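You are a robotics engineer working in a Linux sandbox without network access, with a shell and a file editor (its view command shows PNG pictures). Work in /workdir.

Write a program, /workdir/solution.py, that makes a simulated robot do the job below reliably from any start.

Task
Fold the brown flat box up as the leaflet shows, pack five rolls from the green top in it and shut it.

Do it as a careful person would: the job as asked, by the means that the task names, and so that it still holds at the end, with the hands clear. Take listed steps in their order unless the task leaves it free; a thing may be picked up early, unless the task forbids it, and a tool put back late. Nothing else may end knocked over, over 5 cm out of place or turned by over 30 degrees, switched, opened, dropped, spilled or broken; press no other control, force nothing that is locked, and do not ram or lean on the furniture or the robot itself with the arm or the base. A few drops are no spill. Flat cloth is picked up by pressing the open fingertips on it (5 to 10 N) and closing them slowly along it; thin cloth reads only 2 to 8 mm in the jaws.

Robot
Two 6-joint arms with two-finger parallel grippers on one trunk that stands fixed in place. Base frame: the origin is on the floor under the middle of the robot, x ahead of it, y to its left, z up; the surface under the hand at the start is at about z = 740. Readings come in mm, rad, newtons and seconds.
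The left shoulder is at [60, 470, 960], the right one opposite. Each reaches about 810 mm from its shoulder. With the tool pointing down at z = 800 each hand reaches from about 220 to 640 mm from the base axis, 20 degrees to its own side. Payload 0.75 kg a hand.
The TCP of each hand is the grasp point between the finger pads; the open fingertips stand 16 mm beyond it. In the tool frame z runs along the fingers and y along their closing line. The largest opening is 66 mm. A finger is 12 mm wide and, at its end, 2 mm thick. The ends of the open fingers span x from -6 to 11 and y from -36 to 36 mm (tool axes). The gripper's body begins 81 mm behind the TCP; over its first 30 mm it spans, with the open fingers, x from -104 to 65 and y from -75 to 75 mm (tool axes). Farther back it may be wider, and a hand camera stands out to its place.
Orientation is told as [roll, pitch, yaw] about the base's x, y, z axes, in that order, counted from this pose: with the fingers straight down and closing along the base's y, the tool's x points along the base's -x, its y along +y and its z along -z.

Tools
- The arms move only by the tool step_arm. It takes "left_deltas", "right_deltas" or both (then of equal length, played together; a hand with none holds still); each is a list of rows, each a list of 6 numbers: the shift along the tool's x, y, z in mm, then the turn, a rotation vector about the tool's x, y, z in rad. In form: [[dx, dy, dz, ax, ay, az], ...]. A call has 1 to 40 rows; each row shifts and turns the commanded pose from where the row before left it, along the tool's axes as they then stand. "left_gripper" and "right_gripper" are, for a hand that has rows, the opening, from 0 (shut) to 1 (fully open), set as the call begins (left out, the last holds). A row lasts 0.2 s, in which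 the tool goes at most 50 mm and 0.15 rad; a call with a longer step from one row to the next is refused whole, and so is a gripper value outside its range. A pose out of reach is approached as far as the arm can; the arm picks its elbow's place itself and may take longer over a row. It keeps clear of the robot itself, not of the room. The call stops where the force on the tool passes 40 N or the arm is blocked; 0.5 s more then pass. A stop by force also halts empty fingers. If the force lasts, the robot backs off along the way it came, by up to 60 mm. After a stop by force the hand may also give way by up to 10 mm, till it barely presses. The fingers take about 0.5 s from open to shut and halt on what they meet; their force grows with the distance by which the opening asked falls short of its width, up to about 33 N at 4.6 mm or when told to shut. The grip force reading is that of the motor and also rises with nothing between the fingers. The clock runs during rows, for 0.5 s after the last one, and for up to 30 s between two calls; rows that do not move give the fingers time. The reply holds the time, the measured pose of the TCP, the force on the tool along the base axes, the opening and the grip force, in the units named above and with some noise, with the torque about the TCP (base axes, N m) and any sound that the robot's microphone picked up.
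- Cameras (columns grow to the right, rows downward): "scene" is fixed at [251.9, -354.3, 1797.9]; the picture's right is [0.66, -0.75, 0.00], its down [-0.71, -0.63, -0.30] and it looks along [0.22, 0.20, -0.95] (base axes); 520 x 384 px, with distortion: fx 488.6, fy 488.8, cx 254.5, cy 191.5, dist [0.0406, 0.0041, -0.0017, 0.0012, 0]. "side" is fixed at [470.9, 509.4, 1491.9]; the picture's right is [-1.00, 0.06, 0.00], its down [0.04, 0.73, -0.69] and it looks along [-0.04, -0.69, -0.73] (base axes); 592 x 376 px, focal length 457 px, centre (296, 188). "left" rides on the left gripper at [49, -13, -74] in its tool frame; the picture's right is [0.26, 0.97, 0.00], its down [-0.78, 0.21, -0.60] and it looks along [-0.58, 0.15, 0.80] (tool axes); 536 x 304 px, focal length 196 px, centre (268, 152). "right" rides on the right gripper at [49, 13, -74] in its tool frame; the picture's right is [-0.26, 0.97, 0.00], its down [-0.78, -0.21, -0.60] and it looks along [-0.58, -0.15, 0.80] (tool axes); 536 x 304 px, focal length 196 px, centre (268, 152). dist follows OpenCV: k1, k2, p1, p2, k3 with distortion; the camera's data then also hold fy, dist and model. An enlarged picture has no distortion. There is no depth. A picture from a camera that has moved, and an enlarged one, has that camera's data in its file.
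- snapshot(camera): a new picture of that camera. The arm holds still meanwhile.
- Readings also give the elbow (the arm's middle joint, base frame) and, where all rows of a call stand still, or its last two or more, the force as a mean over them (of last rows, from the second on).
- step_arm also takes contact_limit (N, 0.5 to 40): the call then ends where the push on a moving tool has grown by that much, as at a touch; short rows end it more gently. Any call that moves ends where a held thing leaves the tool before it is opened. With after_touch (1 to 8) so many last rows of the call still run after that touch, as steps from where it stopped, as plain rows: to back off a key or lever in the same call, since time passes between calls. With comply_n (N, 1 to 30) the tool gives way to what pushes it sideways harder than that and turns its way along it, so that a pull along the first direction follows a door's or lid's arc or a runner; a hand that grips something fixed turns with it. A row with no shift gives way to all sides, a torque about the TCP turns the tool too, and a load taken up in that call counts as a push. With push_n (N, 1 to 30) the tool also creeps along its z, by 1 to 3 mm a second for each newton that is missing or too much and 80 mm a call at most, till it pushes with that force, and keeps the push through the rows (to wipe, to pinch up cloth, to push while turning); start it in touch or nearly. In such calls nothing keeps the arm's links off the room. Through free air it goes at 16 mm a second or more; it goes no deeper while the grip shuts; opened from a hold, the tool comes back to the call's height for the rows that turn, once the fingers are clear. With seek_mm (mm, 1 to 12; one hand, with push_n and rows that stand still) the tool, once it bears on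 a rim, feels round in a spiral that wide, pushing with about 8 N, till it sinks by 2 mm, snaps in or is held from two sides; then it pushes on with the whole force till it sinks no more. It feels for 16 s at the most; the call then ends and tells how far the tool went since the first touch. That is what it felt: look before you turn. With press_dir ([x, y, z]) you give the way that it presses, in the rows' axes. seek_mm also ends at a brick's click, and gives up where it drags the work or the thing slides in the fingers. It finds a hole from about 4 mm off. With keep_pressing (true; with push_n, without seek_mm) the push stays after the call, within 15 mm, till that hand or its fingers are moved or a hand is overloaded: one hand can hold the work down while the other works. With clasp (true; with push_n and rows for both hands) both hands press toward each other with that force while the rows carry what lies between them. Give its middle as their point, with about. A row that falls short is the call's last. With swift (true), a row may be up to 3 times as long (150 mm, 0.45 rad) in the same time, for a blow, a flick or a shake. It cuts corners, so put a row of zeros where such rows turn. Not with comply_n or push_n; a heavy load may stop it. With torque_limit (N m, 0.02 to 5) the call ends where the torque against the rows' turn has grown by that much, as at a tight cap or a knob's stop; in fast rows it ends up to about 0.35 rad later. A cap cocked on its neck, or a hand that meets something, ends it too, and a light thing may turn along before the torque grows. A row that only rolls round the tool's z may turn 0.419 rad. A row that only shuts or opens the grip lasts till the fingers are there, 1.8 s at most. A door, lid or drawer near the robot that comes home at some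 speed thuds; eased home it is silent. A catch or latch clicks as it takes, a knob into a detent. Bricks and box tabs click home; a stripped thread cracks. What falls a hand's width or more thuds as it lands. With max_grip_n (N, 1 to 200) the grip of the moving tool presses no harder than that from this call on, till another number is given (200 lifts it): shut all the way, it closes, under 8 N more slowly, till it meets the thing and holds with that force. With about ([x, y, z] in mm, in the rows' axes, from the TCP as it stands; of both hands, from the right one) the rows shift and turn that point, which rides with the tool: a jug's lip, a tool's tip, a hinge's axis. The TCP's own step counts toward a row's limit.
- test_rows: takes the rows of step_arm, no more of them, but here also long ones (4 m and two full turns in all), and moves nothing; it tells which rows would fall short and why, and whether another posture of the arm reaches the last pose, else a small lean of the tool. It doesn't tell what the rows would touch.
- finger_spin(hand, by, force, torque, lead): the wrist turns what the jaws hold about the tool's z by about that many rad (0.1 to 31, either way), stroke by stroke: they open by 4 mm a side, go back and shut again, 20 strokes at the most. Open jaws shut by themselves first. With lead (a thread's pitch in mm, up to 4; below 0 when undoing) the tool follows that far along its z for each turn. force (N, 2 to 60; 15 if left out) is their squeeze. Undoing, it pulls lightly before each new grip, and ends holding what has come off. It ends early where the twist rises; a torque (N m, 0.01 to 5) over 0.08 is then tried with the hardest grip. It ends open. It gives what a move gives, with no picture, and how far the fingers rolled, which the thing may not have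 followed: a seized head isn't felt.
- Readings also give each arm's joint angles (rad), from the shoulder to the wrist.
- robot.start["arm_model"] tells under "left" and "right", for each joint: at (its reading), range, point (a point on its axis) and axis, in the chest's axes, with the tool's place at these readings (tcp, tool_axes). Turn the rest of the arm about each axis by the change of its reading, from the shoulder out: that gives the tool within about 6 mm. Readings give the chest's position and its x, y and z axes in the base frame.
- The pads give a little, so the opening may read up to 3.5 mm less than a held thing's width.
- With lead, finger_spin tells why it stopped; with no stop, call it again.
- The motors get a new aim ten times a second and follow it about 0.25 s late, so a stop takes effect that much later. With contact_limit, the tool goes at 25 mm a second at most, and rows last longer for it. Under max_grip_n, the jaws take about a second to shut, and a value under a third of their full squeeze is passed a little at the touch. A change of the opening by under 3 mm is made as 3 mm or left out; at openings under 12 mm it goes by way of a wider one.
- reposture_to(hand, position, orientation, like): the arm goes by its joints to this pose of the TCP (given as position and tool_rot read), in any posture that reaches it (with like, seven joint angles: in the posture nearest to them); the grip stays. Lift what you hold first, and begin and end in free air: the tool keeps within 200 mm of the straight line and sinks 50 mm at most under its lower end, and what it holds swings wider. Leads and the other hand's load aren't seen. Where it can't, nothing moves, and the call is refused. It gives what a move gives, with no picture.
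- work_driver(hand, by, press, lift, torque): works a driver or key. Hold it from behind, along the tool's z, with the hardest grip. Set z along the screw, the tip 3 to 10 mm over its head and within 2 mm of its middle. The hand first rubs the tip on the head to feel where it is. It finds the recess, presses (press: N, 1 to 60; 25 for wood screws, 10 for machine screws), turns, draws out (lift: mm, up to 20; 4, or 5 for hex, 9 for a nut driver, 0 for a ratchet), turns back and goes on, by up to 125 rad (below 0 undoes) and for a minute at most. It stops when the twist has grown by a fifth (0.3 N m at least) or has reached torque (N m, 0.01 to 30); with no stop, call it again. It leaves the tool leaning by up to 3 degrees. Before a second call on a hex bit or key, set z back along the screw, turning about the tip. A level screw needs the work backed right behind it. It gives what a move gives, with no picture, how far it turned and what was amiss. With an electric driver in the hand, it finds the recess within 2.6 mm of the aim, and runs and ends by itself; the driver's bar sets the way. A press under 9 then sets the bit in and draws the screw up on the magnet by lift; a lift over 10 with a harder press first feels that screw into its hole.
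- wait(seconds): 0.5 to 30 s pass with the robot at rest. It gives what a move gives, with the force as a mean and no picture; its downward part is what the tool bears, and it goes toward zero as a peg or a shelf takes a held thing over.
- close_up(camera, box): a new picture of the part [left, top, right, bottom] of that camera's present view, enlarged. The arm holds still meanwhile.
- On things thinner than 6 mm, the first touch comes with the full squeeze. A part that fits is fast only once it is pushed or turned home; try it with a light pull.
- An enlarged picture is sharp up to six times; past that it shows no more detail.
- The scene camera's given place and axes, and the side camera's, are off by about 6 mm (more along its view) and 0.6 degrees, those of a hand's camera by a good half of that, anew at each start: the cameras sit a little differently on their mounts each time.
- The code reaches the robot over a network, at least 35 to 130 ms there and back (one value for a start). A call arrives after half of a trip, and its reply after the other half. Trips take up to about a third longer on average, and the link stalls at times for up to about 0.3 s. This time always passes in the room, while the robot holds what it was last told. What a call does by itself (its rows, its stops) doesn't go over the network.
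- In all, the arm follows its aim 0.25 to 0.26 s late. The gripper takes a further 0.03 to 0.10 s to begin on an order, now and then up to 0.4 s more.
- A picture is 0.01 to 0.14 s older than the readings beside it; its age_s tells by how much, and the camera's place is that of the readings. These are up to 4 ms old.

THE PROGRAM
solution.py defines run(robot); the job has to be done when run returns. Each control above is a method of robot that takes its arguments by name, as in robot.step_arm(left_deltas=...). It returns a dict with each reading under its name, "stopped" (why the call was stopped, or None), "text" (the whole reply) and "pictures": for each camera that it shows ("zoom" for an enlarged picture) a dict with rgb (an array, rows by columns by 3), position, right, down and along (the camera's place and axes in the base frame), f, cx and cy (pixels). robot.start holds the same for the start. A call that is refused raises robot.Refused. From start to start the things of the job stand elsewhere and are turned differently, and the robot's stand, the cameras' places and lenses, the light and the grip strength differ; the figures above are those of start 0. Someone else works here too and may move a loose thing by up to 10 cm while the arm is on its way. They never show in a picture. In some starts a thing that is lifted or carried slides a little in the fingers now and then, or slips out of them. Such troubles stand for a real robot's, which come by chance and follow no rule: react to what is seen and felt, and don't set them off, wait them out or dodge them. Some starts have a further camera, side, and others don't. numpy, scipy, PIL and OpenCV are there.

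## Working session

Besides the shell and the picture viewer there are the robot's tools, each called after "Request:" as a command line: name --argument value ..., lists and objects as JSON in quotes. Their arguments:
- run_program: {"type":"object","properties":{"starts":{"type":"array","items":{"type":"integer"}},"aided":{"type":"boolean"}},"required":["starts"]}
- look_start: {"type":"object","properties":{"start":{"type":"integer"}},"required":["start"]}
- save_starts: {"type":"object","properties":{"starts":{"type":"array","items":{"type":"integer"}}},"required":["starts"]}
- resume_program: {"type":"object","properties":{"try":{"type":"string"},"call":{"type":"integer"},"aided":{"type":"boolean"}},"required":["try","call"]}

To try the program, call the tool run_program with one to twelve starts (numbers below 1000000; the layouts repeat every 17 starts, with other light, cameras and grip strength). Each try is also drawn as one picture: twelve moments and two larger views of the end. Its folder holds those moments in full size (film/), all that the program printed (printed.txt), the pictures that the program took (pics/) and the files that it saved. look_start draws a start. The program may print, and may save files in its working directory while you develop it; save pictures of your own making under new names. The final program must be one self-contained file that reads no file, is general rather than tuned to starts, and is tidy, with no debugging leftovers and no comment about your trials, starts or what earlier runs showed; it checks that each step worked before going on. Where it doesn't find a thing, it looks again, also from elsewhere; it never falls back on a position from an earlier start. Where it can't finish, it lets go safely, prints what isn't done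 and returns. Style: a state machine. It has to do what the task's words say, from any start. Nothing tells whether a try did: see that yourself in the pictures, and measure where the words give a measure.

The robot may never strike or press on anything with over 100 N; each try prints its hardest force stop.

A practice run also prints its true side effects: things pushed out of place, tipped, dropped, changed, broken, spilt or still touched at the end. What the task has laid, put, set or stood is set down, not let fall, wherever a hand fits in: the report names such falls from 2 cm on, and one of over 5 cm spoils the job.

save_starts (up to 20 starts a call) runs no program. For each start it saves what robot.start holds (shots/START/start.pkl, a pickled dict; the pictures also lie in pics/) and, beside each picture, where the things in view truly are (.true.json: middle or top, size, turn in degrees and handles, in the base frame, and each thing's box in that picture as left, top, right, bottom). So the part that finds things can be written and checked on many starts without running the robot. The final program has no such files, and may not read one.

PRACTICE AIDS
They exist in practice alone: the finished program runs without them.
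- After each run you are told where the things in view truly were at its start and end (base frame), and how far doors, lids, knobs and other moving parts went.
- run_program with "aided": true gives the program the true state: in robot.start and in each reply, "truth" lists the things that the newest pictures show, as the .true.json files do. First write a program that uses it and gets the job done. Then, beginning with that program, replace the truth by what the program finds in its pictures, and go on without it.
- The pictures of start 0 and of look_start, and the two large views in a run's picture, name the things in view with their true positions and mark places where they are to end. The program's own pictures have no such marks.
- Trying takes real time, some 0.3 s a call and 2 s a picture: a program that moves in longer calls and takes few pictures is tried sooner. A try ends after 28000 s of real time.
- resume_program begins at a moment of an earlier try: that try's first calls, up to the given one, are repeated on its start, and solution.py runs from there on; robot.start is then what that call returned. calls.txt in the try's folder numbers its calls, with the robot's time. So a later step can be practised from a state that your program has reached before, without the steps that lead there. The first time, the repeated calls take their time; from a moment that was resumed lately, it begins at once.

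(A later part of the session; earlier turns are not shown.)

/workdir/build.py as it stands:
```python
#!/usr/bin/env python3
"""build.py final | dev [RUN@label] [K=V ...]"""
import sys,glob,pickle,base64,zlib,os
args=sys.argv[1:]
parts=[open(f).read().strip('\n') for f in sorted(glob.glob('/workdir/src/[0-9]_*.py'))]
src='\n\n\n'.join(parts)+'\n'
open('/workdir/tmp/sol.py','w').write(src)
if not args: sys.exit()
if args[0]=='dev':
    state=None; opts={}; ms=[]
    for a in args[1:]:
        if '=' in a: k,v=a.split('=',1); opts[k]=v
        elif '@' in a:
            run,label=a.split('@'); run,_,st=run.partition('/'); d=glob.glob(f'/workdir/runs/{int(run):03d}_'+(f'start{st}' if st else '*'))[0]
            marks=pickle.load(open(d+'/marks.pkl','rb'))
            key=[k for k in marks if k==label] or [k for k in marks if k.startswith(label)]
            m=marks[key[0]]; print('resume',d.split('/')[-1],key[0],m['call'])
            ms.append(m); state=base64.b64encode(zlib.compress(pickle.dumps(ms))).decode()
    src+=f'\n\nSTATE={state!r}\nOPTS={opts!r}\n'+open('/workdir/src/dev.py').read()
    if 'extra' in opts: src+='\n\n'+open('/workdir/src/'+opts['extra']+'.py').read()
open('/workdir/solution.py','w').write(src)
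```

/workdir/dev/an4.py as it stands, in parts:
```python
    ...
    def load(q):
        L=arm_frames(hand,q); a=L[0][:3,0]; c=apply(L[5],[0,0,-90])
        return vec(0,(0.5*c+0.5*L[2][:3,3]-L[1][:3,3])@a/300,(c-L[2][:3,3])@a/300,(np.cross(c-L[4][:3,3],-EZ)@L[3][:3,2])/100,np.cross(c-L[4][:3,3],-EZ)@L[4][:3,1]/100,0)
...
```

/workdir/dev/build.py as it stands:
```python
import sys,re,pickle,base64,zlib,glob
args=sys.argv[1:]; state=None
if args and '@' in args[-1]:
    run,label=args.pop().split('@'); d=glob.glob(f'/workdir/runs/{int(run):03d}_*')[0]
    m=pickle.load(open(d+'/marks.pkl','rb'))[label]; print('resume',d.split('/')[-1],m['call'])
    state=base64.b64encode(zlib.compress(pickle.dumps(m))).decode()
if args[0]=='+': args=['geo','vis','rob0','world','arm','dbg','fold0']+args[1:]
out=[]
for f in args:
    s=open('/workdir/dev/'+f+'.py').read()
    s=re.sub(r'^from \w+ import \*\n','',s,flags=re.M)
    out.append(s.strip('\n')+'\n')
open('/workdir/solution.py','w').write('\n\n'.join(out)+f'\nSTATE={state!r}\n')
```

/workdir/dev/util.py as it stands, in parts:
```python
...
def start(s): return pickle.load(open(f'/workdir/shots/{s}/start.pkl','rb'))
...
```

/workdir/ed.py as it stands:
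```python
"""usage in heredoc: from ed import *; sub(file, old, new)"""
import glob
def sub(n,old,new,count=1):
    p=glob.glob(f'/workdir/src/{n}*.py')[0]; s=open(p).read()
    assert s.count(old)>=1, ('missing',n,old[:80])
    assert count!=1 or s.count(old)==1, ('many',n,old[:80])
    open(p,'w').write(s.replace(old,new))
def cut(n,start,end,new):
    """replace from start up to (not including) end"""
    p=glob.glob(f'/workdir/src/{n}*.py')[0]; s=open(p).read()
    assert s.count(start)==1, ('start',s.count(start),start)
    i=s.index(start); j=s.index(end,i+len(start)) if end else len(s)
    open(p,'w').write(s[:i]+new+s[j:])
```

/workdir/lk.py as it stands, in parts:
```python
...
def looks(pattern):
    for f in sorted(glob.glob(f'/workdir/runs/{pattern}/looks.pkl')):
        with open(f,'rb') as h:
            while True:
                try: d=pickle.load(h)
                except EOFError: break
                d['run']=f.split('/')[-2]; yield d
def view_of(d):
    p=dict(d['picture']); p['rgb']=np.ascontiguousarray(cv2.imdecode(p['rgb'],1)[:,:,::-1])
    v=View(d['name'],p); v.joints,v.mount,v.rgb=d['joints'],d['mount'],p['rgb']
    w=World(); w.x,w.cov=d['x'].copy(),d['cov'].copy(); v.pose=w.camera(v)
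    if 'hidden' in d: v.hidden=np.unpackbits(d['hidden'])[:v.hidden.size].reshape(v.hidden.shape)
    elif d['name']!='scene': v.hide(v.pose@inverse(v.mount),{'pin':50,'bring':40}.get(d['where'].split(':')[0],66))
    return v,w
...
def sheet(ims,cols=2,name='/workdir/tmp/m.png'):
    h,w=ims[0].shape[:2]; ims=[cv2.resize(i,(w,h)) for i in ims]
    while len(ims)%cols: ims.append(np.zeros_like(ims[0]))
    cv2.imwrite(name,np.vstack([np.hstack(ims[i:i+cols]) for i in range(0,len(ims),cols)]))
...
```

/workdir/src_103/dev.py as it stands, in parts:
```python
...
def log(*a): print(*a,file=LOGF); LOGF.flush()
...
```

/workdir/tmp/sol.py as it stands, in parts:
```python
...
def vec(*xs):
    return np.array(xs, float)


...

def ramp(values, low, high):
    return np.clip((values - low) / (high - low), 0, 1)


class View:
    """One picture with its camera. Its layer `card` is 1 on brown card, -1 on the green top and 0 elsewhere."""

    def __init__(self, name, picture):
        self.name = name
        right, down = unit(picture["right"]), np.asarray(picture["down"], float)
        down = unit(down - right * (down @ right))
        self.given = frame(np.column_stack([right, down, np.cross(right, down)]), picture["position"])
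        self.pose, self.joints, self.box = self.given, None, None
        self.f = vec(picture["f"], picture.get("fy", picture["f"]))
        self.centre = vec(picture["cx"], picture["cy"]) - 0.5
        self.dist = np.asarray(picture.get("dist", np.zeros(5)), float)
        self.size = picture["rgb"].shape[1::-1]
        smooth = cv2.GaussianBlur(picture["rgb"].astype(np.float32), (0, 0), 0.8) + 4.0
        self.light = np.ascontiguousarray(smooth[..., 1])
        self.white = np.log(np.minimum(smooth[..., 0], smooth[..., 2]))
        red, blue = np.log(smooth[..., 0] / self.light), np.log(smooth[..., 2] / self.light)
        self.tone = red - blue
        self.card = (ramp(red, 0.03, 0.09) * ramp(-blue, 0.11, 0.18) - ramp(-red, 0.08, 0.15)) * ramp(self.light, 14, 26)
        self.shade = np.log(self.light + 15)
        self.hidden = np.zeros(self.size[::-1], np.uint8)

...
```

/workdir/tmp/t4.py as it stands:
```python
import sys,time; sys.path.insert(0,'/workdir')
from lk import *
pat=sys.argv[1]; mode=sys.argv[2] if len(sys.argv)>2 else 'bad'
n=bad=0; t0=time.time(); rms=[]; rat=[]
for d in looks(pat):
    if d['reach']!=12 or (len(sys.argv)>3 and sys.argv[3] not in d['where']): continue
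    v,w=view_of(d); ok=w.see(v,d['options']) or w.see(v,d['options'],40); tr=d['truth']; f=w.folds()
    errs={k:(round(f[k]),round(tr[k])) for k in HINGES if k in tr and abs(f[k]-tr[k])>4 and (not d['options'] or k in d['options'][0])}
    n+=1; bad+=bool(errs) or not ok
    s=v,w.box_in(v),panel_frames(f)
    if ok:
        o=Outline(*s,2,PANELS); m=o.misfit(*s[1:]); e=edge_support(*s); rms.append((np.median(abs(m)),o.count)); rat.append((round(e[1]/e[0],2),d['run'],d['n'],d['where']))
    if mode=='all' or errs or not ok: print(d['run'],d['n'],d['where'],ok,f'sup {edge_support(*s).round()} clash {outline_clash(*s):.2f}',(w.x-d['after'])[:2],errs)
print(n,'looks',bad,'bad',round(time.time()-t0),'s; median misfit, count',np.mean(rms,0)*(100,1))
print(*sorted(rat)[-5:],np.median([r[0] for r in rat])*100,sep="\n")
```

```bash
cd /workdir && python3 - <<'E'
from ed import *
sub(2,'''class View:
    """One picture''','''def colour_cast(hues):
    """By how much a picture's hues (log red and log blue over green) lie off those of the card and the green top."""
    offsets, cast = (hues[:, None] - HUES).reshape(-1, 2), np.zeros(2)
    for radius in (0.2, 0.1, 0.06):
        near = offsets[np.linalg.norm(offsets - cast, axis=1) < radius]
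        cast = np.median(near, 0) if len(near) > 200 else cast
    return cast


class View:
    """One picture''')
sub(2,'''        red, blue = np.log(smooth[..., 0] / self.light), np.log(smooth[..., 2] / self.light)
''','''        hues = np.log(smooth[..., ::2] / self.light[..., None])
        self.cast = colour_cast(hues[::4, ::4][self.light[::4, ::4] > 50])
        red, blue = np.moveaxis(hues - self.cast.astype(np.float32), 2, 0)
''')
sub(2,'''def ramp(values''','''HUES = np.array([(0.175, -0.275), (-0.29, -0.17)])


def ramp(values''')
E
./build.py && cat > tmp/cast.py <<'E'
import sys; sys.path.insert(0,'/workdir')
from lk import *
import collections
np.set_printoptions(precision=2)
for pat in sys.argv[1:]:
  acc=collections.defaultdict(list)
  for d in looks(pat):
    if d['reach']!=12: continue
    v,w=view_of(d); acc[d['run'],d['name']].append(v.cast)
  for k,a in acc.items():
    a=np.array(a); print(*k,len(a),np.median(a,0),a.min(0)-np.median(a,0),a.max(0)-np.median(a,0))
for s in sorted(glob.glob('/workdir/shots/*/start.pkl')):
    st=pickle.load(open(s,'rb')); print(s.split('/')[-2],*(f"{n} {View(n,st['pictures'][n]).cast} L{np.percentile(st['pictures'][n]['rgb'][...,1],75):.0f}" for n in ('scene','left','right')))
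E
python3 tmp/cast.py '107*'
```

```text
107_start170 scene 1 [-0.01  0.03] [0. 0.] [0. 0.]
107_start170 right 89 [-0.03  0.05] [-0.01 -0.02] [0.02 0.01]
107_start170 left 21 [-0.    0.05] [-0.01 -0.01] [0.01 0.01]
107_start172 scene 1 [0.01 0.02] [0. 0.] [0. 0.]
107_start172 right 83 [-0.01  0.01] [-0.01 -0.01] [0.01 0.01]
107_start172 left 21 [0.02 0.02] [-0.01 -0.01] [0.01 0.01]
107_start173 scene 5 [ 0.02 -0.05] [-0. -0.] [0. 0.]
107_start173 right 115 [-0.02  0.  ] [-0.02 -0.01] [0.01 0.01]
107_start173 left 30 [-0.02  0.  ] [-0.01 -0.01] [0.01 0.01]
107_start175 scene 4 [-0.03  0.04] [-0. -0.] [0. 0.]
107_start175 right 91 [-0.01  0.04] [-0.02 -0.02] [0.02 0.01]
107_start175 left 23 [0.02 0.03] [-0.02 -0.02] [0.01 0.01]
107_start176 scene 1 [0.01 0.01] [0. 0.] [0. 0.]
107_start176 right 84 [-0.02  0.02] [-0.02 -0.01] [0.02 0.01]
107_start176 left 21 [0.01 0.  ] [-0.01 -0.01] [0.01 0.01]
107_start178 scene 3 [-0.04  0.03] [-0. -0.] [0. 0.]
107_start178 right 86 [-0.05  0.03] [-0.02 -0.02] [0.01 0.01]
107_start178 left 23 [-0.07  0.05] [-0.01 -0.01] [0.01 0.01]
107_start181 scene 3 [ 0.01 -0.09] [-0. -0.] [0. 0.]
107_start181 right 92 [ 0.02 -0.09] [-0.03 -0.01] [0.01 0.01]
107_start181 left 21 [ 0.02 -0.06] [-0.02 -0.01] [0.02 0.01]
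107_start182 scene 8 [-0.02  0.  ] [-0. -0.] [0.   0.01]
107_start182 right 89 [ 0.02 -0.02] [-0.01 -0.01] [0.02 0.01]
107_start182 left 27 [-0.01 -0.  ] [-0.01 -0.02] [0.01 0.  ]
107_start183 scene 4 [ 0.   -0.05] [-0. -0.] [0.01 0.  ]
107_start183 right 90 [ 0.   -0.06] [-0.03 -0.01] [0.02 0.02]
107_start183 left 24 [ 0.02 -0.09] [-0.03 -0.02] [0.02 0.01]
107_start186 scene 11 [-0.09  0.06] [-0. -0.] [0. 0.]
107_start186 right 18 [-0.11  0.1 ] [-0. -0.] [0.   0.01]
0 scene [-0.02 -0.02] L154 left [ 0.04 -0.02] L172 right [ 0.   -0.01] L169
1 scene [ 0.06 -0.01] L128 left [ 0.05 -0.03] L118 right [ 0.01 -0.02] L147
10 scene [0. 0.] L120 left [0.03 0.01] L151 right [ 0.02 -0.02] L128
11 scene [ 0.01 -0.03] L119 left [0.01 0.08] L134 right [-0.01 -0.01] L149
12 scene [-0.01  0.01] L138 left [-0.03  0.04] L166 right [-0.06  0.05] L180
13 scene [-0.03 -0.01] L114 left [0.03 0.01] L141 right [-0.   -0.02] L154
14 scene [-0.01  0.04] L114 left [0.   0.06] L134 right [-0.01  0.03] L125
15 scene [ 0.04 -0.02] L128 left [0.   0.03] L136 right [-0.01 -0.  ] L147
16 scene [-0.05  0.16] L104 left [ 0.05 -0.04] L128 right [ 0.05 -0.06] L128
2 scene [ 0.   -0.01] L134 left [-0.02  0.03] L151 right [-0.01 -0.04] L150
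201 scene [ 0.03 -0.01] L193 left [-0.02  0.02] L142 right [ 0.01 -0.  ] L148
202 scene [ 0.05 -0.04] L192 left [-0.02  0.03] L159 right [ 0.03 -0.04] L148
203 scene [-0.09  0.05] L115 left [-0.04  0.03] L118 right [-0.07  0.04] L126
204 scene [ 0.03 -0.03] L133 left [ 0.02 -0.01] L151 right [ 0.05 -0.06] L146
205 scene [-0.01 -0.  ] L111 left [-0.11  0.09] L127 right [-0.01 -0.03] L127
206 scene [-0.01  0.02] L141 left [0.03 0.02] L142 right [ 0.01 -0.03] L147
207 scene [-0.03  0.05] L137 left [0.01 0.08] L127 right [-0.04  0.04] L155
208 scene [-0.03  0.04] L175 left [-0.03  0.07] L181 right [-0.03  0.02] L156
209 scene [-0.02  0.  ] L158 left [-0.03  0.05] L145 right [ 0.03 -0.05] L151
210 scene [ 0.02 -0.04] L172 left [-0.01  0.01] L157 right [-0.02  0.02] L162
211 scene [-0.04  0.04] L112 left [-0.04  0.06] L130 right [-0.03  0.04] L127
212 scene [ 0.09 -0.06] L136 left [0.04 0.01] L136 right [ 0.01 -0.01] L133
213 scene [-0.05 -0.01] L132 left [-0.    0.04] L155 right [-0.04  0.01] L149
214 scene [-0.06  0.07] L124 left [-0.02  0.05] L139 right [-0.03  0.06] L146
215 scene [-0.03  0.01] L148 left [0.05 0.  ] L139 right [-0.03 -0.  ] L150
216 scene [-0.01 -0.02] L132 left [0.   0.02] L171 right [-0.02 -0.02] L152
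217 scene [ 0.05 -0.04] L152 left [ 0.06 -0.02] L149 right [ 0.03 -0.04] L159
218 scene [-0.09  0.03] L134 left [0.02 0.01] L144 right [-0.08  0.01] L132
219 scene [ 0.01 -0.02] L145 left [0.01 0.03] L156 right [ 0.02 -0.03] L166
220 scene [-0.01 -0.  ] L137 left [-0.02  0.03] L139 right [ 0.01 -0.02] L158
3 scene [ 0. -0.] L175 left [-0.06  0.08] L198 right [-0.04  0.03] L177
4 scene [-0.04  0.04] L132 left [0.01 0.07] L152 right [-0.02  0.04] L155
5 scene [-0.03  0.01] L143 left [0.   0.03] L145 right [-0.07  0.03] L146
6 scene [ 0.04 -0.04] L108 left [-0.02  0.02] L153 right [ 0.06 -0.06] L122
7 scene [ 0.02 -0.  ] L146 left [0.04 0.02] L155 right [-0.01  0.  ] L158
8 scene [-0.03  0.04] L142 left [0.01 0.05] L155 right [-0.01  0.03] L158
9 scene [ 0.04 -0.02] L125 left [-0.01  0.02] L152 right [-0.   -0.02] L145
```

```bash
cd /workdir && python3 - <<'E'
import sys,pickle; sys.path.insert(0,'/workdir')
from lk import *
ims=[]
for s in (16,201,202,203,212,218):
    st=pickle.load(open(f'shots/{s}/start.pkl','rb')); p=st['pictures']['scene']; v=View('scene',p)
    ims.append(cv2.resize(p['rgb'][:,:,::-1],None,fx=.7,fy=.7)); ims.append(cv2.resize(np.dstack([((v.card+1)*127).astype(np.uint8)]*3),None,fx=.7,fy=.7))
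sheet(ims,4)
E
```

```text
(no output)
```

View /workdir/tmp/m.png

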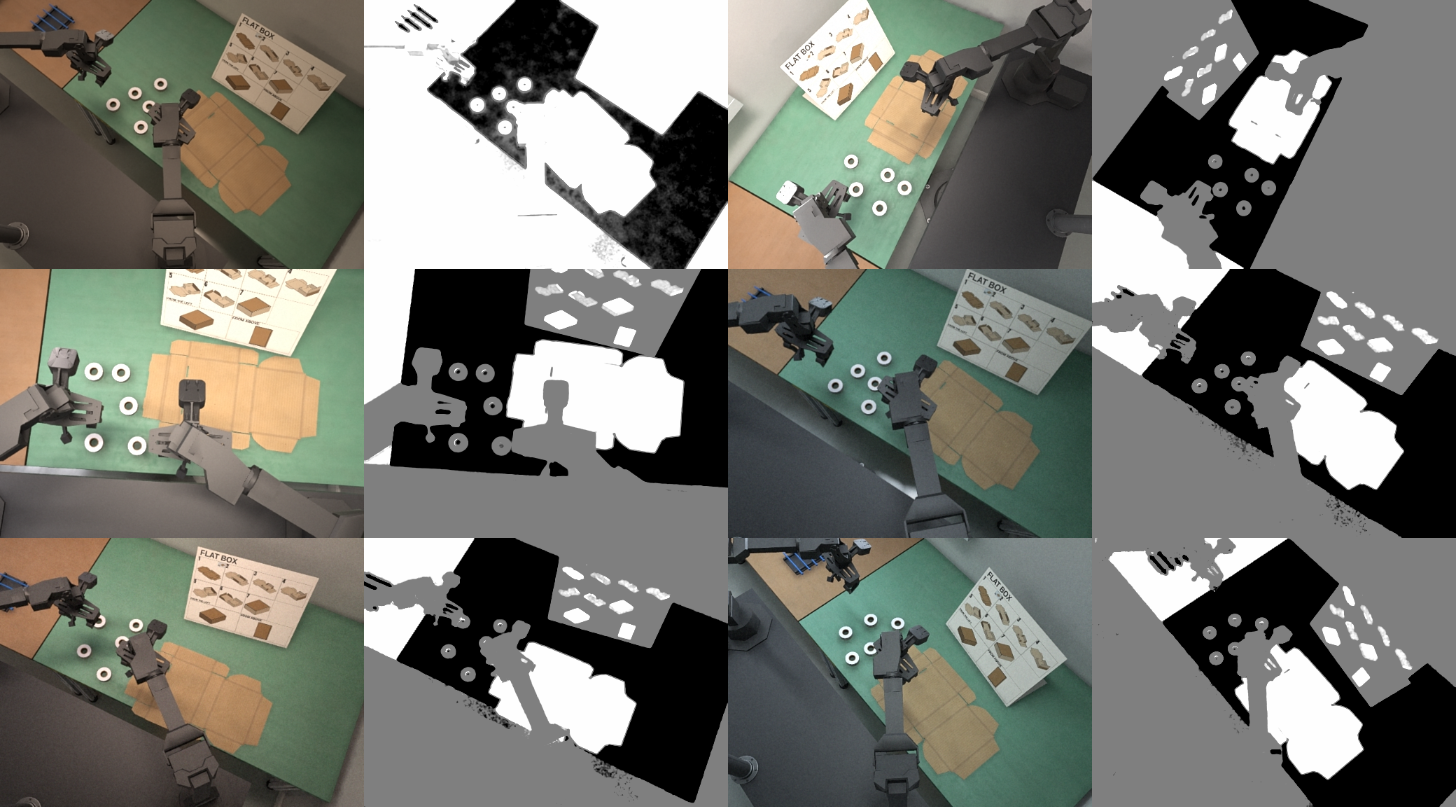

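```bash
cd /workdir && python3 - <<'E'
from ed import *
cut(2,'HUES = np','def ramp','''CARD_HUE, TOP_HUE = vec(0.175, -0.275), vec(-0.29, -0.17)


''')
cut(2,'    offsets, cast = (hues','class View','''    cast = np.zeros(2)
    for known, radius in (([TOP_HUE], 0.2), ([TOP_HUE, CARD_HUE], 0.09), ([TOP_HUE, CARD_HUE], 0.06)):
        offsets = (hues[:, None] - known).reshape(-1, 2)
        near = offsets[np.linalg.norm(offsets - cast, axis=1) < radius]
        cast = np.median(near, 0) if len(near) > 60 else cast
    return cast


''')
E
sed -n 1,25p src/2_vision.py; ./build.py && python3 tmp/cast.py '107*' | awk 'NR<31 || /^(16|205|212|218) /'; python3 tmp/t4.py '107*' bad | cut -c1-200 | tail -70
```

```text
# -------------------------------------------------------------------------------------------------------- pictures

CARD_HUE, TOP_HUE = vec(0.175, -0.275), vec(-0.29, -0.17)


def ramp(values, low, high):
    return np.clip((values - low) / (high - low), 0, 1)


def colour_cast(hues):
    """By how much a picture's hues (log red and log blue over green) lie off those of the card and the green top."""
    cast = np.zeros(2)
    for known, radius in (([TOP_HUE], 0.2), ([TOP_HUE, CARD_HUE], 0.09), ([TOP_HUE, CARD_HUE], 0.06)):
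        offsets = (hues[:, None] - known).reshape(-1, 2)
        near = offsets[np.linalg.norm(offsets - cast, axis=1) < radius]
        cast = np.median(near, 0) if len(near) > 60 else cast
    return cast


class View:
    """One picture with its camera. Its layer `card` is 1 on brown card, -1 on the green top and 0 elsewhere."""

    def __init__(self, name, picture):
        self.name = name
        right, down = unit(picture["right"]), np.asarray(picture["down"], float)
107_start170 scene 1 [-0.01  0.03] [0. 0.] [0. 0.]
107_start170 right 89 [-0.03  0.05] [-0.01 -0.02] [0.02 0.01]
107_start170 left 21 [-0.    0.05] [-0.01 -0.01] [0.01 0.01]
107_start172 scene 1 [0.01 0.02] [0. 0.] [0. 0.]
107_start172 right 83 [-0.01  0.01] [-0.01 -0.01] [0.01 0.01]
107_start172 left 21 [0.02 0.02] [-0.01 -0.01] [0.01 0.01]
107_start173 scene 5 [ 0.02 -0.05] [-0. -0.] [0. 0.]
107_start173 right 115 [-0.02  0.  ] [-0.02 -0.01] [0.01 0.01]
107_start173 left 30 [-0.02  0.  ] [-0.01 -0.01] [0.01 0.01]
107_start175 scene 4 [-0.03  0.04] [-0. -0.] [0. 0.]
107_start175 right 91 [-0.01  0.04] [-0.02 -0.02] [0.02 0.01]
107_start175 left 23 [0.02 0.03] [-0.02 -0.02] [0.01 0.01]
107_start176 scene 1 [0.01 0.01] [0. 0.] [0. 0.]
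107_start176 right 84 [-0.02  0.02] [-0.03 -0.01] [0.02 0.01]
107_start176 left 21 [0.01 0.  ] [-0.01 -0.01] [0.01 0.01]
107_start178 scene 3 [-0.04  0.03] [-0. -0.] [0. 0.]
107_start178 right 86 [-0.05  0.03] [-0.02 -0.02] [0.01 0.01]
107_start178 left 23 [-0.07  0.05] [-0.01 -0.01] [0.01 0.01]
107_start181 scene 3 [ 0.  -0.1] [-0. -0.] [0. 0.]
107_start181 right 92 [ 0.02 -0.09] [-0.03 -0.01] [0.01 0.01]
107_start181 left 21 [ 0.02 -0.06] [-0.02 -0.01] [0.02 0.01]
107_start182 scene 8 [-0.02  0.  ] [-0. -0.] [0.   0.01]
107_start182 right 89 [ 0.02 -0.02] [-0.01 -0.01] [0.02 0.01]
107_start182 left 27 [-0.01 -0.  ] [-0.01 -0.02] [0.01 0.  ]
107_start183 scene 4 [ 0.   -0.05] [-0. -0.] [0.01 0.  ]
107_start183 right 90 [ 0.   -0.06] [-0.03 -0.01] [0.02 0.02]
107_start183 left 24 [ 0.02 -0.09] [-0.03 -0.02] [0.02 0.01]
107_start186 scene 11 [-0.09  0.06] [-0. -0.] [0. 0.]
107_start186 right 18 [-0.11  0.1 ] [-0. -0.] [0.   0.01]
0 scene [-0.02 -0.02] L154 left [ 0.04 -0.02] L172 right [ 0.   -0.01] L169
16 scene [ 0.1  -0.11] L104 left [ 0.05 -0.04] L128 right [ 0.05 -0.06] L128
205 scene [-0.01 -0.  ] L111 left [-0.11  0.09] L127 right [-0.01 -0.03] L127
212 scene [ 0.09 -0.06] L136 left [0.04 0.01] L136 right [ 0.01 -0.01] L133
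218 scene [-0.09  0.03] L134 left [0.02 0.01] L144 right [-0.08  0.01] L132
107_start182 524 measure_flap:1418 True sup [203.   3.] clash 0.01 [ 0. -0.] {'rim': (12, 1)}
107_start182 526 measure_flap:1418 True sup [218.   2.] clash 0.02 [0. 0.] {'rim': (12, 1)}
107_start182 528 fold_flap:1430 True sup [84.  1.] clash 0.03 [0. 0.] {'rim': (12, 1), 'inner': (-10, -1)}
107_start182 546 measure_flap:1418 True sup [200.   3.] clash 0.01 [ 0. -0.] {'rim': (13, 1)}
107_start182 548 measure_flap:1418 True sup [219.   3.] clash 0.02 [0.  0.1] {'rim': (13, 1)}
107_start182 550 fold_flap:1430 True sup [83.  1.] clash 0.03 [0. 0.] {'rim': (14, 1), 'inner': (-11, -1)}
107_start182 568 measure_flap:1418 True sup [205.   3.] clash 0.01 [ 0. -0.] {'rim': (11, 1)}
107_start182 570 measure_flap:1418 True sup [221.   2.] clash 0.02 [0. 0.] {'rim': (14, 1)}
107_start182 572 fold_flap:1430 True sup [83.  0.] clash 0.03 [0. 0.] {'rim': (14, 1), 'inner': (-12, -1)}
107_start182 590 measure_flap:1418 True sup [198.   2.] clash 0.01 [-0.  0.] {'rim': (12, 1)}
107_start182 592 measure_flap:1418 True sup [222.   2.] clash 0.02 [0.  0.1] {'rim': (14, 1)}
107_start182 594 bring:1384 True sup [168.   1.] clash 0.02 [-0.  -0.2] {'rim': (14, 1), 'inner': (-12, 0)}
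107_start182 601 bring:1393 True sup [165.   3.] clash 0.02 [ 0.  -0.1] {'rim': (14, 1), 'inner': (-12, 0)}
107_start182 609 sweep_ear:1445 True sup [149.   3.] clash 0.05 [-0.  0.] {'rim': (14, 1), 'inner': (-12, 0)}
107_start182 625 sweep_ear:1445 True sup [169.  17.] clash 0.03 [-0.  0.] {'rim': (14, 1), 'inner': (-12, 0)}
107_start182 638 turn_ears_in:1462 True sup [206.   1.] clash 0.01 [0. 0.] {'far back ear': (84, 90)}
107_start182 646 sweep_ear:1445 True sup [85.  1.] clash 0.03 [-0. -0.] {'rim': (13, 1), 'far back ear': (84, 90)}
107_start182 661 sweep_ear:1445 True sup [134.   1.] clash 0.07 [-0.  0.] {'rim': (13, 1)}
107_start182 677 look_at_front:1469 True sup [106.   0.] clash 0.02 [0. 0.] {'rim': (7, 1)}
107_start182 691 look_at_front:1469 True sup [115.   1.] clash 0.02 [-0.  0.] {'rim': (8, 0)}
107_start182 698 look_at_front:1469 True sup [113.   2.] clash 0.02 [-0.1  0.1] {'rim': (8, 0)}
107_start182 710 locate:1268 True sup [176.   2.] clash 0.00 [-0.  0.] {'inner': (5, 0)}
107_start182 734 look_at_front:1469 True sup [115.   5.] clash 0.02 [ 0. -0.] {'rim': (8, 0), 'inner': (-7, 0)}
107_start182 747 look_at_front:1469 True sup [113.   2.] clash 0.02 [ 0.2 -0.4] {'rim': (7, 0)}
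107_start182 754 look_at_front:1469 True sup [126.   3.] clash 0.02 [-0.  0.] {'rim': (9, 0)}
107_start182 761 look_at_front:1469 True sup [116.   3.] clash 0.02 [-0.  0.] {'rim': (6, 0)}
107_start182 788 look_at_front:1469 True sup [116.   2.] clash 0.02 [-0.  0.] {'rim': (8, 0)}
107_start182 802 look_at_front:1469 True sup [120.   2.] clash 0.02 [0. 0.] {'rim': (8, 0)}
107_start182 829 look_at_front:1469 True sup [115.   1.] clash 0.02 [-0.1  0.2] {'rim': (6, 0)}
107_start182 836 look_at_front:1469 True sup [115.   2.] clash 0.02 [ 0. -0.] {'rim': (9, 0)}
107_start182 843 look_at_front:1469 True sup [116.   1.] clash 0.02 [-0.  0.] {'rim': (9, 0)}
107_start182 858 bring:1384 True sup [196.   7.] clash 0.03 [0.  0.1] {'rim': (39, 4), 'inner': (13, 44), 'far front ear': (94, 90)}
107_start182 865 bring:1393 True sup [247.   1.] clash 0.02 [ 0. -0.] {'rim': (37, 4), 'inner': (12, 44), 'far front ear': (94, 89), 'near side': (70, 75)}
107_start182 867 look_at_front:1469 True sup [163.   2.] clash 0.02 [ 0. -0.] {'rim': (28, 4), 'inner': (19, 44)}
107_start182 880 look_at_front:1469 True sup [162.   3.] clash 0.04 [-0.  0.] {'front': (19, 25), 'rim': (41, 5), 'inner': (20, 50)}
107_start182 887 look_at_front:1469 True sup [177.   2.] clash 0.02 [-0.  0.] {'rim': (17, 5), 'inner': (40, 50)}
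107_start182 914 roll_lip_over:1536 True sup [167.   6.] clash 0.22 [-0. -0.] {'rim': (40, 12), 'inner': (20, 91)}
107_start183 247 measure_flap:1418 True sup [81.  9.] clash 0.10 [ 0. -0.] {'far side': (85, 74)}
107_start183 393 look_at_front:1469 True sup [144.   0.] clash 0.02 [ 0.6 -0.3] {'rim': (14, 22), 'inner': (7, 0)}
107_start183 400 look_at_front:1469 True sup [165.   1.] clash 0.02 [-0.  0.] {'inner': (5, 1)}
107_start183 427 roll_lip_over:1536 True sup [182.   5.] clash 0.01 [-0.  0.] {'rim': (51, 72), 'inner': (40, 10)}
107_start183 446 press_tabs_home:1582 True sup [206.  12.] clash 0.01 [-17.7  -3.9] {'rim': (65, 71)}
107_start183 490 measure_flap:1418 True sup [304.   2.] clash 0.00 [0. 0.] {'near wing': (22, 28)}
107_start183 513 measure_flap:1418 True sup [217.   0.] clash 0.00 [ 0. -0.] {'near wing': (74, 79)}
107_start183 633 measure_flap:1418 True sup [187.   0.] clash 0.01 [-0.  0.] {'far wing': (86, 82)}
107_start183 655 measure_flap:1418 True sup [203.   2.] clash 0.01 [0. 0.] {'far wing': (96, 91)}
107_start183 659 measure_flap:1418 True sup [78.  0.] clash 0.03 [0.1 0. ] {'tuck': (6, 0)}
107_start183 708 measure_flap:1418 True sup [66. 16.] clash 0.06 [-6.2  0.5] {'tuck': (83, 67)}
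107_start183 710 measure_flap:1418 True sup [125.  18.] clash 0.21 [-0.   0.1] {'tuck': (83, 67)}
107_start183 713 hold_front:1401 True sup [132.  10.] clash 0.01 [-0. -0.] {'rim': (73, 80), 'tuck': (82, 67)}
107_start183 724 hold_front:1401 True sup [140.   7.] clash 0.02 [0. 0.] {'rim': (73, 79)}
107_start183 739 rolls_in_box:1315 True sup [325.   9.] clash 0.01 [-0. -0.] {'rim': (73, 80)}
107_start183 754 rolls_in_box:1315 True sup [329.   6.] clash 0.01 [-0.  0.] {'rim': (73, 80)}
107_start183 768 rolls_in_box:1315 True sup [327.   4.] clash 0.01 [-0.  0.] {'rim': (73, 80)}
107_start183 783 rolls_in_box:1315 True sup [323.   4.] clash 0.01 [-0. -0.] {'rim': (73, 80)}
107_start183 797 rolls_in_box:1315 False sup [41. 77.] clash 0.99 [0. 0.] {'rim': (73, 80)}
107_start183 799 locate:1268 True sup [180.   4.] clash 0.13 [-0.  -0.8] {'rim': (73, 80), 'tuck': (70, 66)}
107_start183 801 rolls_in_box:1315 True sup [292.   6.] clash 0.02 [0.1 0. ] {'rim': (73, 80)}
107_start183 816 rolls_in_box:1315 True sup [296.   6.] clash 0.02 [ 0.3 -0.2] {'rim': (73, 80)}
107_start183 822 locate:1268 True sup [183.   2.] clash 0.03 [-0.1 -0.4] {'rim': (73, 80)}
107_start183 824 rolls_in_box:1315 True sup [286.   9.] clash 0.02 [-0.  0.] {'rim': (73, 80)}
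107_start183 842 rolls_in_box:1315 True sup [334.   7.] clash 0.01 [-2.2  1. ] {'rim': (73, 80)}
107_start183 846 shut:1903 True sup [265.   1.] clash 0.01 [ 0.1 -0.1] {'rim': (73, 80)}
1089 looks 357 bad 319 s; median misfit, count [ 10.1 183.1]
(np.float64(0.21), '107_start181', 175, 'locate:1268')
(np.float64(0.24), '107_start173', 1032, 'measure_flap:1418')
(np.float64(0.24), '107_start181', 719, 'measure_flap:1418')
(np.float64(0.24), '107_start183', 708, 'measure_flap:1418')
(np.float64(0.25), '107_start173', 1034, 'measure_flap:1418')
0.0
```

```bash
cd /workdir && python3 tmp/t4.py '107_start186' bad | cut -c1-200 | tail -8; awk '/MARK lip\./{f=1} f' runs/107_start182/log.txt | grep -vE "measure_flap.* R[0-9]" | sed -E 's/(FBE|NBE|NFE|FFE|FS|NS)=[-0-9]+ //g' | cut -c1-150 | head -64
```

```text
29 looks 0 bad 3 s; median misfit, count [  4.5 217.7]
(np.float64(0.09), '107_start186', 35, 'locate:1268')
(np.float64(0.09), '107_start186', 36, 'locate:1268')
(np.float64(0.09), '107_start186', 46, 'locate:1268')
(np.float64(0.09), '107_start186', 47, 'locate:1268')
(np.float64(0.09), '107_start186', 57, 'locate:1268')
0.0
=== MARK lip.250 real 192
252 SEE right measure_flap:1418 ok clash 0.01 0.4s box 389 -246 1.7 err [5.  1.7 0.7] rim=2/-0
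254 SEE right measure_flap:1418 ok clash 0.02 0.7s box 388 -248 1.9 err [4.4 0.3 0.9] rim=1/-0
255 391s fold_flap:1429 R6 tip -3,162,26 miss -3,-2,-4 w66 g0 F-5,-5,3 | box 384 -248 1 
256 SEE right fold_flap:1430 ok clash 0.03 0.1s box 389 -248 1.8 err [5.  0.4 0.8] 
257 392s land:1057 R1 tip 1,165,30 miss 1,1,0 w66 g0 F-11,-12,3 | box 384 -248 1 
258 393s land:1057 R1 tip 1,165,30 miss 1,1,-0 w66 g0 F12,14,-5 | box 384 -248 1 
259 394s land:1058 R2 tip 1,164,3 miss 1,-0,-1 w66 g0 F-1,-1,4 | box 384 -248 1 
260 394s land:1058 R1 tip 0,164,2 miss 0,1,-3 w66 g0 F9,10,-6 | box 384 -248 1 
261 395s land:1058 R1 tip -0,164,5 miss -0,-0,0 w66 g0 F11,13,-5 | box 384 -248 1 
262 398s draw_in:1052 R9 tip 0,159,3 miss 0,3,0 w66 g0 F11,15,-2 | box 384 -249 1 
263 399s land:1061 R3 tip 1,158,1 miss 1,3,2 w66 g0 F8,10,14 | box 384 -250 1 
264 400s land:1064 R1 tip 1,158,2 miss 1,3,2 w66 g0 F6,6,19 | box 384 -250 1 
265 405s fold:1074 R1 tip 1,157,2 miss 1,3,2 w66 g8 F4,3,17 | rim=1 box 384 -250 1 
266 409s fold:1102 R11 tip -0,152,11 miss -0,0,2 w64 g9 F9,14,12 | inner=10 rim=10 box 387 -253 3 
267 411s fold:1102 R9 tip -2,145,17 miss -2,-2,-0 w58 g0 F5,12,15 | box 388 -254 3 
268 413s fold:1102 R6 tip -3,138,23 miss -3,-2,-1 w56 g0 F5,12,27 | rim=1 box 388 -256 3 
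269 414s fold:1108 R1 tip 1,136,23 miss 1,-2,-1 w56 g0 F-0,1,6 | rim=1 box 385 -257 1 
270 416s fold:1112 R3 tip 3,145,19 miss 3,0,2 w64 g0 F-4,-5,0 | rim=1 box 385 -257 0 
271 417s fold:1112 R3 tip 4,149,11 miss 4,-0,2 w64 g0 F-8,-10,6 | rim=1 box 385 -257 0 
272 418s fold:1113 R5 tip 0,150,81 miss 0,1,1 w65 g0 F-2,-2,-7 | rim=1 box 385 -257 0 
274 SEE right measure_flap:1418 ok clash 0.01 0.4s box 390 -255 0.9 err [4.7 2.5 0.9] rim=4/1
276 SEE right measure_flap:1418 ok clash 0.02 0.5s box 389 -256 1.0 err [4.  1.2 1. ] rim=3/1
277 426s fold_flap:1429 R6 tip -0,163,32 miss -0,-1,2 w65 g0 F-0,-0,4 | rim=1 box 385 -257 0 
278 SEE right fold_flap:1430 ok clash 0.03 0.1s box 389 -256 1.0 err [4.4 1.4 1. ] rim=4/1
279 427s land:1057 R1 tip 0,164,30 miss 0,0,-0 w65 g0 F-11,-12,2 | rim=1 box 385 -257 0 
280 428s land:1058 R2 tip 1,165,7 miss 1,1,2 w65 g0 F2,3,4 | rim=1 box 385 -257 0 
281 429s land:1058 R1 tip -0,163,3 miss -0,-0,-2 w65 g0 F-5,-4,3 | rim=1 box 385 -257 0 
282 429s land:1058 R1 tip 2,164,5 miss 2,-0,0 w65 g0 F-1,-1,-6 | rim=1 box 385 -257 0 
283 432s draw_in:1052 R9 tip -0,159,3 miss -0,4,1 w65 g0 F10,16,-1 | box 385 -258 0 
284 433s land:1061 R3 tip 1,157,1 miss 1,3,2 w65 g1 F6,8,15 | box 385 -260 0 
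285 434s land:1064 R1 tip 1,157,2 miss 1,3,2 w65 g2 F8,6,22 | rim=1 box 385 -260 0 
286 440s fold:1074 R1 tip 1,157,2 miss 1,2,2 w64 g6 F4,4,22 | rim=1 box 385 -260 0 
287 443s fold:1102 R11 tip -0,152,11 miss -0,1,2 w63 g9 F8,13,12 | inner=10 rim=10 box 387 -262 1 
288 445s fold:1102 R9 tip -2,144,16 miss -2,-2,-1 w54 g0 F9,12,13 | box 388 -263 2 
289 448s fold:1102 R6 tip -3,137,21 miss -3,-2,-2 w50 g0 F4,11,28 | rim=1 box 389 -264 2 
290 448s fold:1108 R1 tip -0,141,22 miss -0,1,-1 w54 g0 F-8,-4,14 | rim=1 box 385 -262 0 
291 450s fold:1112 R4 tip 2,148,19 miss 2,2,3 w63 g0 F-4,-3,2 | rim=1 box 384 -263 -1 
292 451s fold:1112 R3 tip 4,150,10 miss 4,0,2 w64 g0 F-8,-9,8 | rim=1 box 384 -264 -1 
293 453s fold:1113 R5 tip 2,153,82 miss 2,3,3 w64 g0 F-2,-1,-7 | rim=1 box 384 -264 -1 
295 SEE right measure_flap:1418 ok clash 0.01 0.5s box 389 -261 -0.2 err [4.8 2.9 0.8] rim=4/1
297 SEE right measure_flap:1418 ok clash 0.02 0.5s box 388 -262 -0.1 err [4.5 1.7 0.9] rim=5/1 inner=-4/-0
298 460s fold_flap:1429 R6 tip -3,164,28 miss -3,1,-2 w64 g0 F-3,-4,3 | rim=1 box 384 -264 -1 
299 SEE right fold_flap:1430 ok clash 0.03 0.1s box 389 -262 -0.1 err [4.8 1.8 0.9] rim=5/1 inner=-4/-0
300 461s land:1057 R1 tip -1,165,28 miss -1,1,-2 w64 g0 F-9,-11,2 | rim=1 box 384 -264 -1 
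301 462s land:1057 R1 tip 0,164,28 miss 0,0,-2 w64 g0 F4,4,-6 | rim=1 box 384 -264 -1 
302 463s land:1058 R2 tip 2,164,6 miss 2,0,1 w64 g0 F1,3,4 | rim=1 box 384 -264 -1 
303 464s land:1058 R1 tip 1,162,3 miss 1,-1,-2 w64 g0 F3,4,3 | rim=1 box 384 -264 -1 
304 464s land:1058 R1 tip -1,164,4 miss -1,0,-1 w64 g0 F-2,-2,-5 | rim=1 box 384 -264 -1 
305 467s draw_in:1052 R9 tip 0,159,3 miss 0,5,1 w66 g0 F11,16,-1 | rim=1 box 384 -264 -1 
306 468s land:1061 R3 tip 1,158,2 miss 1,4,2 w66 g0 F8,9,14 | rim=1 box 384 -264 -1 
307 469s land:1064 R1 tip 1,158,2 miss 1,4,2 w66 g0 F1,1,23 | rim=1 box 384 -264 -1 
308 475s fold:1074 R1 tip 1,158,2 miss 1,3,2 w66 g6 F4,3,22 | rim=1 box 384 -264 -1 
309 478s fold:1102 R11 tip -0,154,10 miss -0,1,1 w60 g0 F10,13,10 | rim=1 box 384 -264 -1 
310 480s fold:1102 R9 tip -2,146,17 miss -2,-1,-1 w55 g0 F8,12,13 | rim=1 box 385 -267 0 
311 482s fold:1102 R6 tip -2,138,21 miss -2,-2,-2 w50 g0 F4,11,25 | rim=1 box 386 -269 0 
312 483s fold:1108 R1 tip 0,140,23 miss 0,-0,-1 w54 g0 F-5,-3,10 | rim=1 box 383 -267 -2 
313 485s fold:1112 R4 tip 1,148,19 miss 1,-0,3 w64 g0 F-5,-5,3 | rim=1 box 381 -269 -3 
314 486s fold:1112 R3 tip 3,151,10 miss 3,-1,2 w65 g1 F-10,-12,11 | rim=1 box 381 -269 -3 
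315 487s fold:1113 R5 tip 1,154,80 miss 1,2,0 w64 g0 F-1,-3,-7 | rim=1 box 381 -269 -3 
317 SEE right measure_flap:1418 ok clash 0.01 0.4s box 386 -267 -2.1 err [5.3 2.1 0.9] rim=8/1 inner=-5/0
319 SEE right measure_flap:1418 ok clash 0.02 0.4s box 386 -268 -2.1 err [4.8 0.8 0.9] rim=8/1 inner=-6/0
320 495s fold_flap:1429 R6 tip -1,161,28 miss -1,-2,-2 w64 g0 F-5,-6,4 | rim=1 box 381 -269 -3 
321 SEE right fold_flap:1430 ok clash 0.03 0.1s box 386 -268 -2.1 err [5.  1.  0.9] rim=8/1 inner=-6/0
```

```bash
cd /workdir && for s in 170 172 173 175 176 178 181 183; do echo "== $s"; awk '/MARK lip\./{f=1} /MARK back_ears/{f=0} f' runs/107_start$s/log.txt | grep -E "draw_in|fold:(1074|1102)" | sed -E 's/(FBE|NBE|NFE|FFE|FS|NS)=[-0-9]+ //g; s/^[0-9]+ [0-9]+s //' | cut -c1-120 | head -$([ $s = 173 ] && echo 25 || echo 6); done
```

```text
== 170
draw_in:1052 R9 tip -1,155,3 miss -1,0,0 w66 g0 F11,15,-2 | box 428 -253 0 
fold:1074 R1 tip -1,155,1 miss -1,-0,2 w65 g8 F8,8,16 | rim=1 box 428 -253 0 
fold:1102 R12 tip -2,149,11 miss -2,-1,1 w64 g10 F8,13,13 | inner=10 rim=10 box 429 -257 1 
fold:1102 R9 tip -4,140,17 miss -4,-4,-0 w59 g0 F5,8,16 | inner=-2 rim=2 box 432 -261 2 
fold:1102 R6 tip -5,132,21 miss -5,-5,-3 w53 g0 F0,7,28 | inner=-2 rim=3 box 433 -261 2 
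draw_in:1052 R9 tip -1,158,3 miss -1,3,0 w65 g1 F11,15,-0 | inner=-1 rim=3 box 432 -265 0 
== 172
draw_in:1052 R9 tip 1,159,5 miss 1,3,2 w66 g0 F11,17,1 | box 401 -253 1 
fold:1074 R1 tip -0,157,2 miss -0,2,3 w65 g8 F6,8,12 | rim=1 box 401 -254 1 
fold:1102 R11 tip -2,153,12 miss -2,1,2 w64 g8 F10,13,14 | inner=10 rim=11 box 402 -257 2 
fold:1102 R9 tip -2,146,19 miss -2,-1,2 w62 g6 F6,11,18 | inner=15 rim=23 box 405 -260 3 
fold:1102 R6 tip -2,138,24 miss -2,-1,0 w60 g7 F4,12,26 | inner=15 rim=38 box 407 -262 4 
draw_in:1052 R10 tip 1,158,4 miss 1,6,2 w65 g1 F11,16,0 | rim=14 box 406 -263 2 
== 173
draw_in:1052 R9 tip -2,158,3 miss -2,3,-0 w66 g0 F12,15,-1 | box 396 -253 3 
fold:1074 R1 tip -1,157,1 miss -1,2,1 w66 g6 F7,7,16 | box 396 -254 3 
fold:1102 R11 tip -3,152,11 miss -3,1,1 w64 g8 F9,13,14 | inner=10 rim=11 box 397 -257 4 
fold:1102 R9 tip -4,144,16 miss -4,-2,-2 w55 g0 F9,13,12 | box 398 -257 4 
fold:1102 R6 tip -5,137,20 miss -5,-2,-3 w52 g0 F3,11,26 | rim=1 box 398 -258 4 
draw_in:1052 R9 tip -1,158,3 miss -1,3,-0 w66 g1 F10,16,-1 | box 395 -259 1 
fold:1074 R1 tip -1,157,1 miss -1,2,1 w65 g6 F8,8,23 | rim=1 box 395 -260 1 
fold:1102 R11 tip -2,152,10 miss -2,1,1 w64 g8 F9,13,12 | inner=10 rim=10 box 397 -263 2 
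fold:1102 R9 tip -4,145,16 miss -4,-1,-1 w57 g0 F9,13,14 | box 397 -263 2 
fold:1102 R6 tip -4,138,21 miss -4,-2,-2 w55 g0 F4,11,24 | rim=1 box 397 -264 3 
draw_in:1052 R9 tip -2,156,3 miss -2,1,-0 w65 g1 F11,16,-2 | box 395 -267 0 
fold:1074 R1 tip -1,155,1 miss -1,1,1 w63 g7 F5,4,20 | rim=1 box 395 -267 0 
fold:1102 R12 tip -3,150,10 miss -3,0,1 w62 g8 F10,14,12 | inner=10 rim=10 box 398 -270 1 
fold:1102 R9 tip -4,142,16 miss -4,-2,-1 w56 g0 F7,10,14 | box 399 -271 2 
fold:1102 R6 tip -5,136,21 miss -5,-3,-2 w54 g0 F1,8,27 | rim=1 box 399 -272 2 
draw_in:1052 R9 tip -0,157,3 miss -0,2,0 w66 g0 F10,16,-2 | box 396 -273 -1 
fold:1074 R1 tip 1,156,1 miss 1,1,2 w65 g6 F2,1,17 | box 396 -274 -1 
fold:1102 R11 tip -1,150,11 miss -1,0,1 w64 g9 F10,13,13 | inner=10 rim=10 box 398 -277 0 
fold:1102 R9 tip -2,144,17 miss -2,-1,-0 w58 g0 F6,12,12 | box 398 -277 0 
fold:1102 R6 tip -3,135,20 miss -3,-3,-3 w51 g0 F3,10,25 | rim=1 box 398 -278 0 
draw_in:1052 R9 tip -0,157,3 miss -0,2,0 w65 g1 F9,15,-2 | box 395 -281 -2 
fold:1074 R1 tip 1,155,1 miss 1,1,2 w64 g7 F6,5,21 | rim=1 box 395 -282 -2 
fold:1102 R11 tip -0,150,10 miss -0,0,1 w59 g0 F10,13,10 | rim=1 box 395 -283 -2 
fold:1102 R9 tip -1,143,16 miss -1,-2,-1 w54 g0 F6,12,10 | rim=1 box 396 -284 -2 
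fold:1102 R6 tip -3,135,20 miss -3,-3,-3 w50 g0 F6,11,24 | rim=1 box 396 -286 -2 
== 175
draw_in:1052 R9 tip -1,159,6 miss -1,4,3 w66 g0 F9,15,-1 | box 393 -244 0 
fold:1074 R1 tip -2,158,3 miss -2,3,4 w66 g8 F0,1,18 | rim=1 box 393 -245 0 
fold:1102 R11 tip -3,154,12 miss -3,1,3 w64 g10 F6,13,16 | inner=10 rim=11 box 394 -247 1 
fold:1102 R9 tip -4,146,20 miss -4,-1,2 w62 g7 F5,11,15 | inner=15 rim=22 box 398 -251 2 
fold:1102 R6 tip -3,139,25 miss -3,-1,2 w60 g8 F2,11,29 | inner=15 rim=38 box 399 -252 3 
draw_in:1052 R9 tip -1,156,5 miss -1,3,2 w65 g1 F10,13,-1 | inner=-1 rim=14 box 401 -255 3 
== 176
draw_in:1052 R9 tip -1,159,5 miss -1,4,2 w66 g0 F9,16,-1 | box 392 -244 -1 
fold:1074 R1 tip -1,158,3 miss -1,3,3 w66 g7 F1,4,17 | rim=1 box 392 -245 -1 
fold:1102 R11 tip -2,152,12 miss -2,0,2 w64 g8 F7,14,13 | inner=10 rim=11 box 394 -249 1 
fold:1102 R9 tip -3,145,19 miss -3,-2,2 w62 g8 F3,9,15 | inner=15 rim=23 box 397 -252 2 
fold:1102 R6 tip -2,137,25 miss -2,-3,2 w60 g8 F3,11,28 | inner=15 rim=38 box 399 -254 3 
draw_in:1052 R9 tip -0,155,5 miss -0,3,2 w66 g2 F11,14,-1 | rim=14 box 400 -256 3 
== 178
draw_in:1052 R9 tip -0,157,2 miss -0,2,-0 w66 g0 F10,14,-1 | box 407 -252 3 
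fold:1074 R1 tip 1,156,1 miss 1,1,1 w66 g8 F-1,-3,20 | box 407 -252 3 
fold:1102 R11 tip -1,150,10 miss -1,-1,1 w64 g9 F8,13,12 | inner=10 rim=10 box 409 -256 4 
fold:1102 R9 tip -2,143,16 miss -2,-2,-2 w56 g0 F0,8,14 | box 409 -256 4 
fold:1102 R6 tip -3,135,21 miss -3,-3,-2 w55 g0 F2,10,25 | rim=1 box 410 -258 4 
draw_in:1052 R9 tip 1,158,3 miss 1,3,-0 w66 g1 F9,15,0 | box 407 -261 2 
== 181
draw_in:1052 R9 tip 0,156,3 miss 0,1,0 w66 g1 F10,14,-1 | box 390 -250 0 
fold:1074 R1 tip -0,155,1 miss -0,-0,1 w65 g8 F4,2,20 | rim=1 box 390 -251 0 
fold:1102 R12 tip -2,149,10 miss -2,-0,1 w64 g9 F8,14,11 | inner=10 rim=11 box 390 -255 1 
fold:1102 R9 tip -3,141,18 miss -3,-2,0 w62 g6 F8,12,11 | inner=15 rim=23 box 393 -259 2 
fold:1102 R6 tip -3,135,23 miss -3,-2,-1 w59 g7 F2,11,26 | inner=15 rim=38 box 395 -260 3 
draw_in:1052 R9 tip 0,155,3 miss 0,2,0 w65 g1 F9,14,-3 | inner=-1 rim=13 box 391 -264 0 
== 183
draw_in:1052 R9 tip -0,159,4 miss -0,4,2 w66 g0 F12,16,-2 | box 427 -254 0 
fold:1074 R1 tip -1,158,2 miss -1,3,2 w65 g8 F8,10,15 | box 426 -254 0 
fold:1102 R11 tip -3,153,11 miss -3,0,1 w64 g6 F9,12,12 | inner=10 rim=10 box 428 -258 1 
fold:1102 R9 tip -3,145,18 miss -3,-3,1 w62 g6 F4,10,14 | inner=14 rim=22 box 432 -263 3 
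fold:1102 R6 tip -3,139,24 miss -3,-2,0 w59 g6 F3,10,29 | inner=15 rim=36 box 433 -264 3 
draw_in:1052 R9 tip -1,158,4 miss -1,5,1 w65 g1 F13,14,-2 | inner=-1 rim=13 box 434 -267 3 
```

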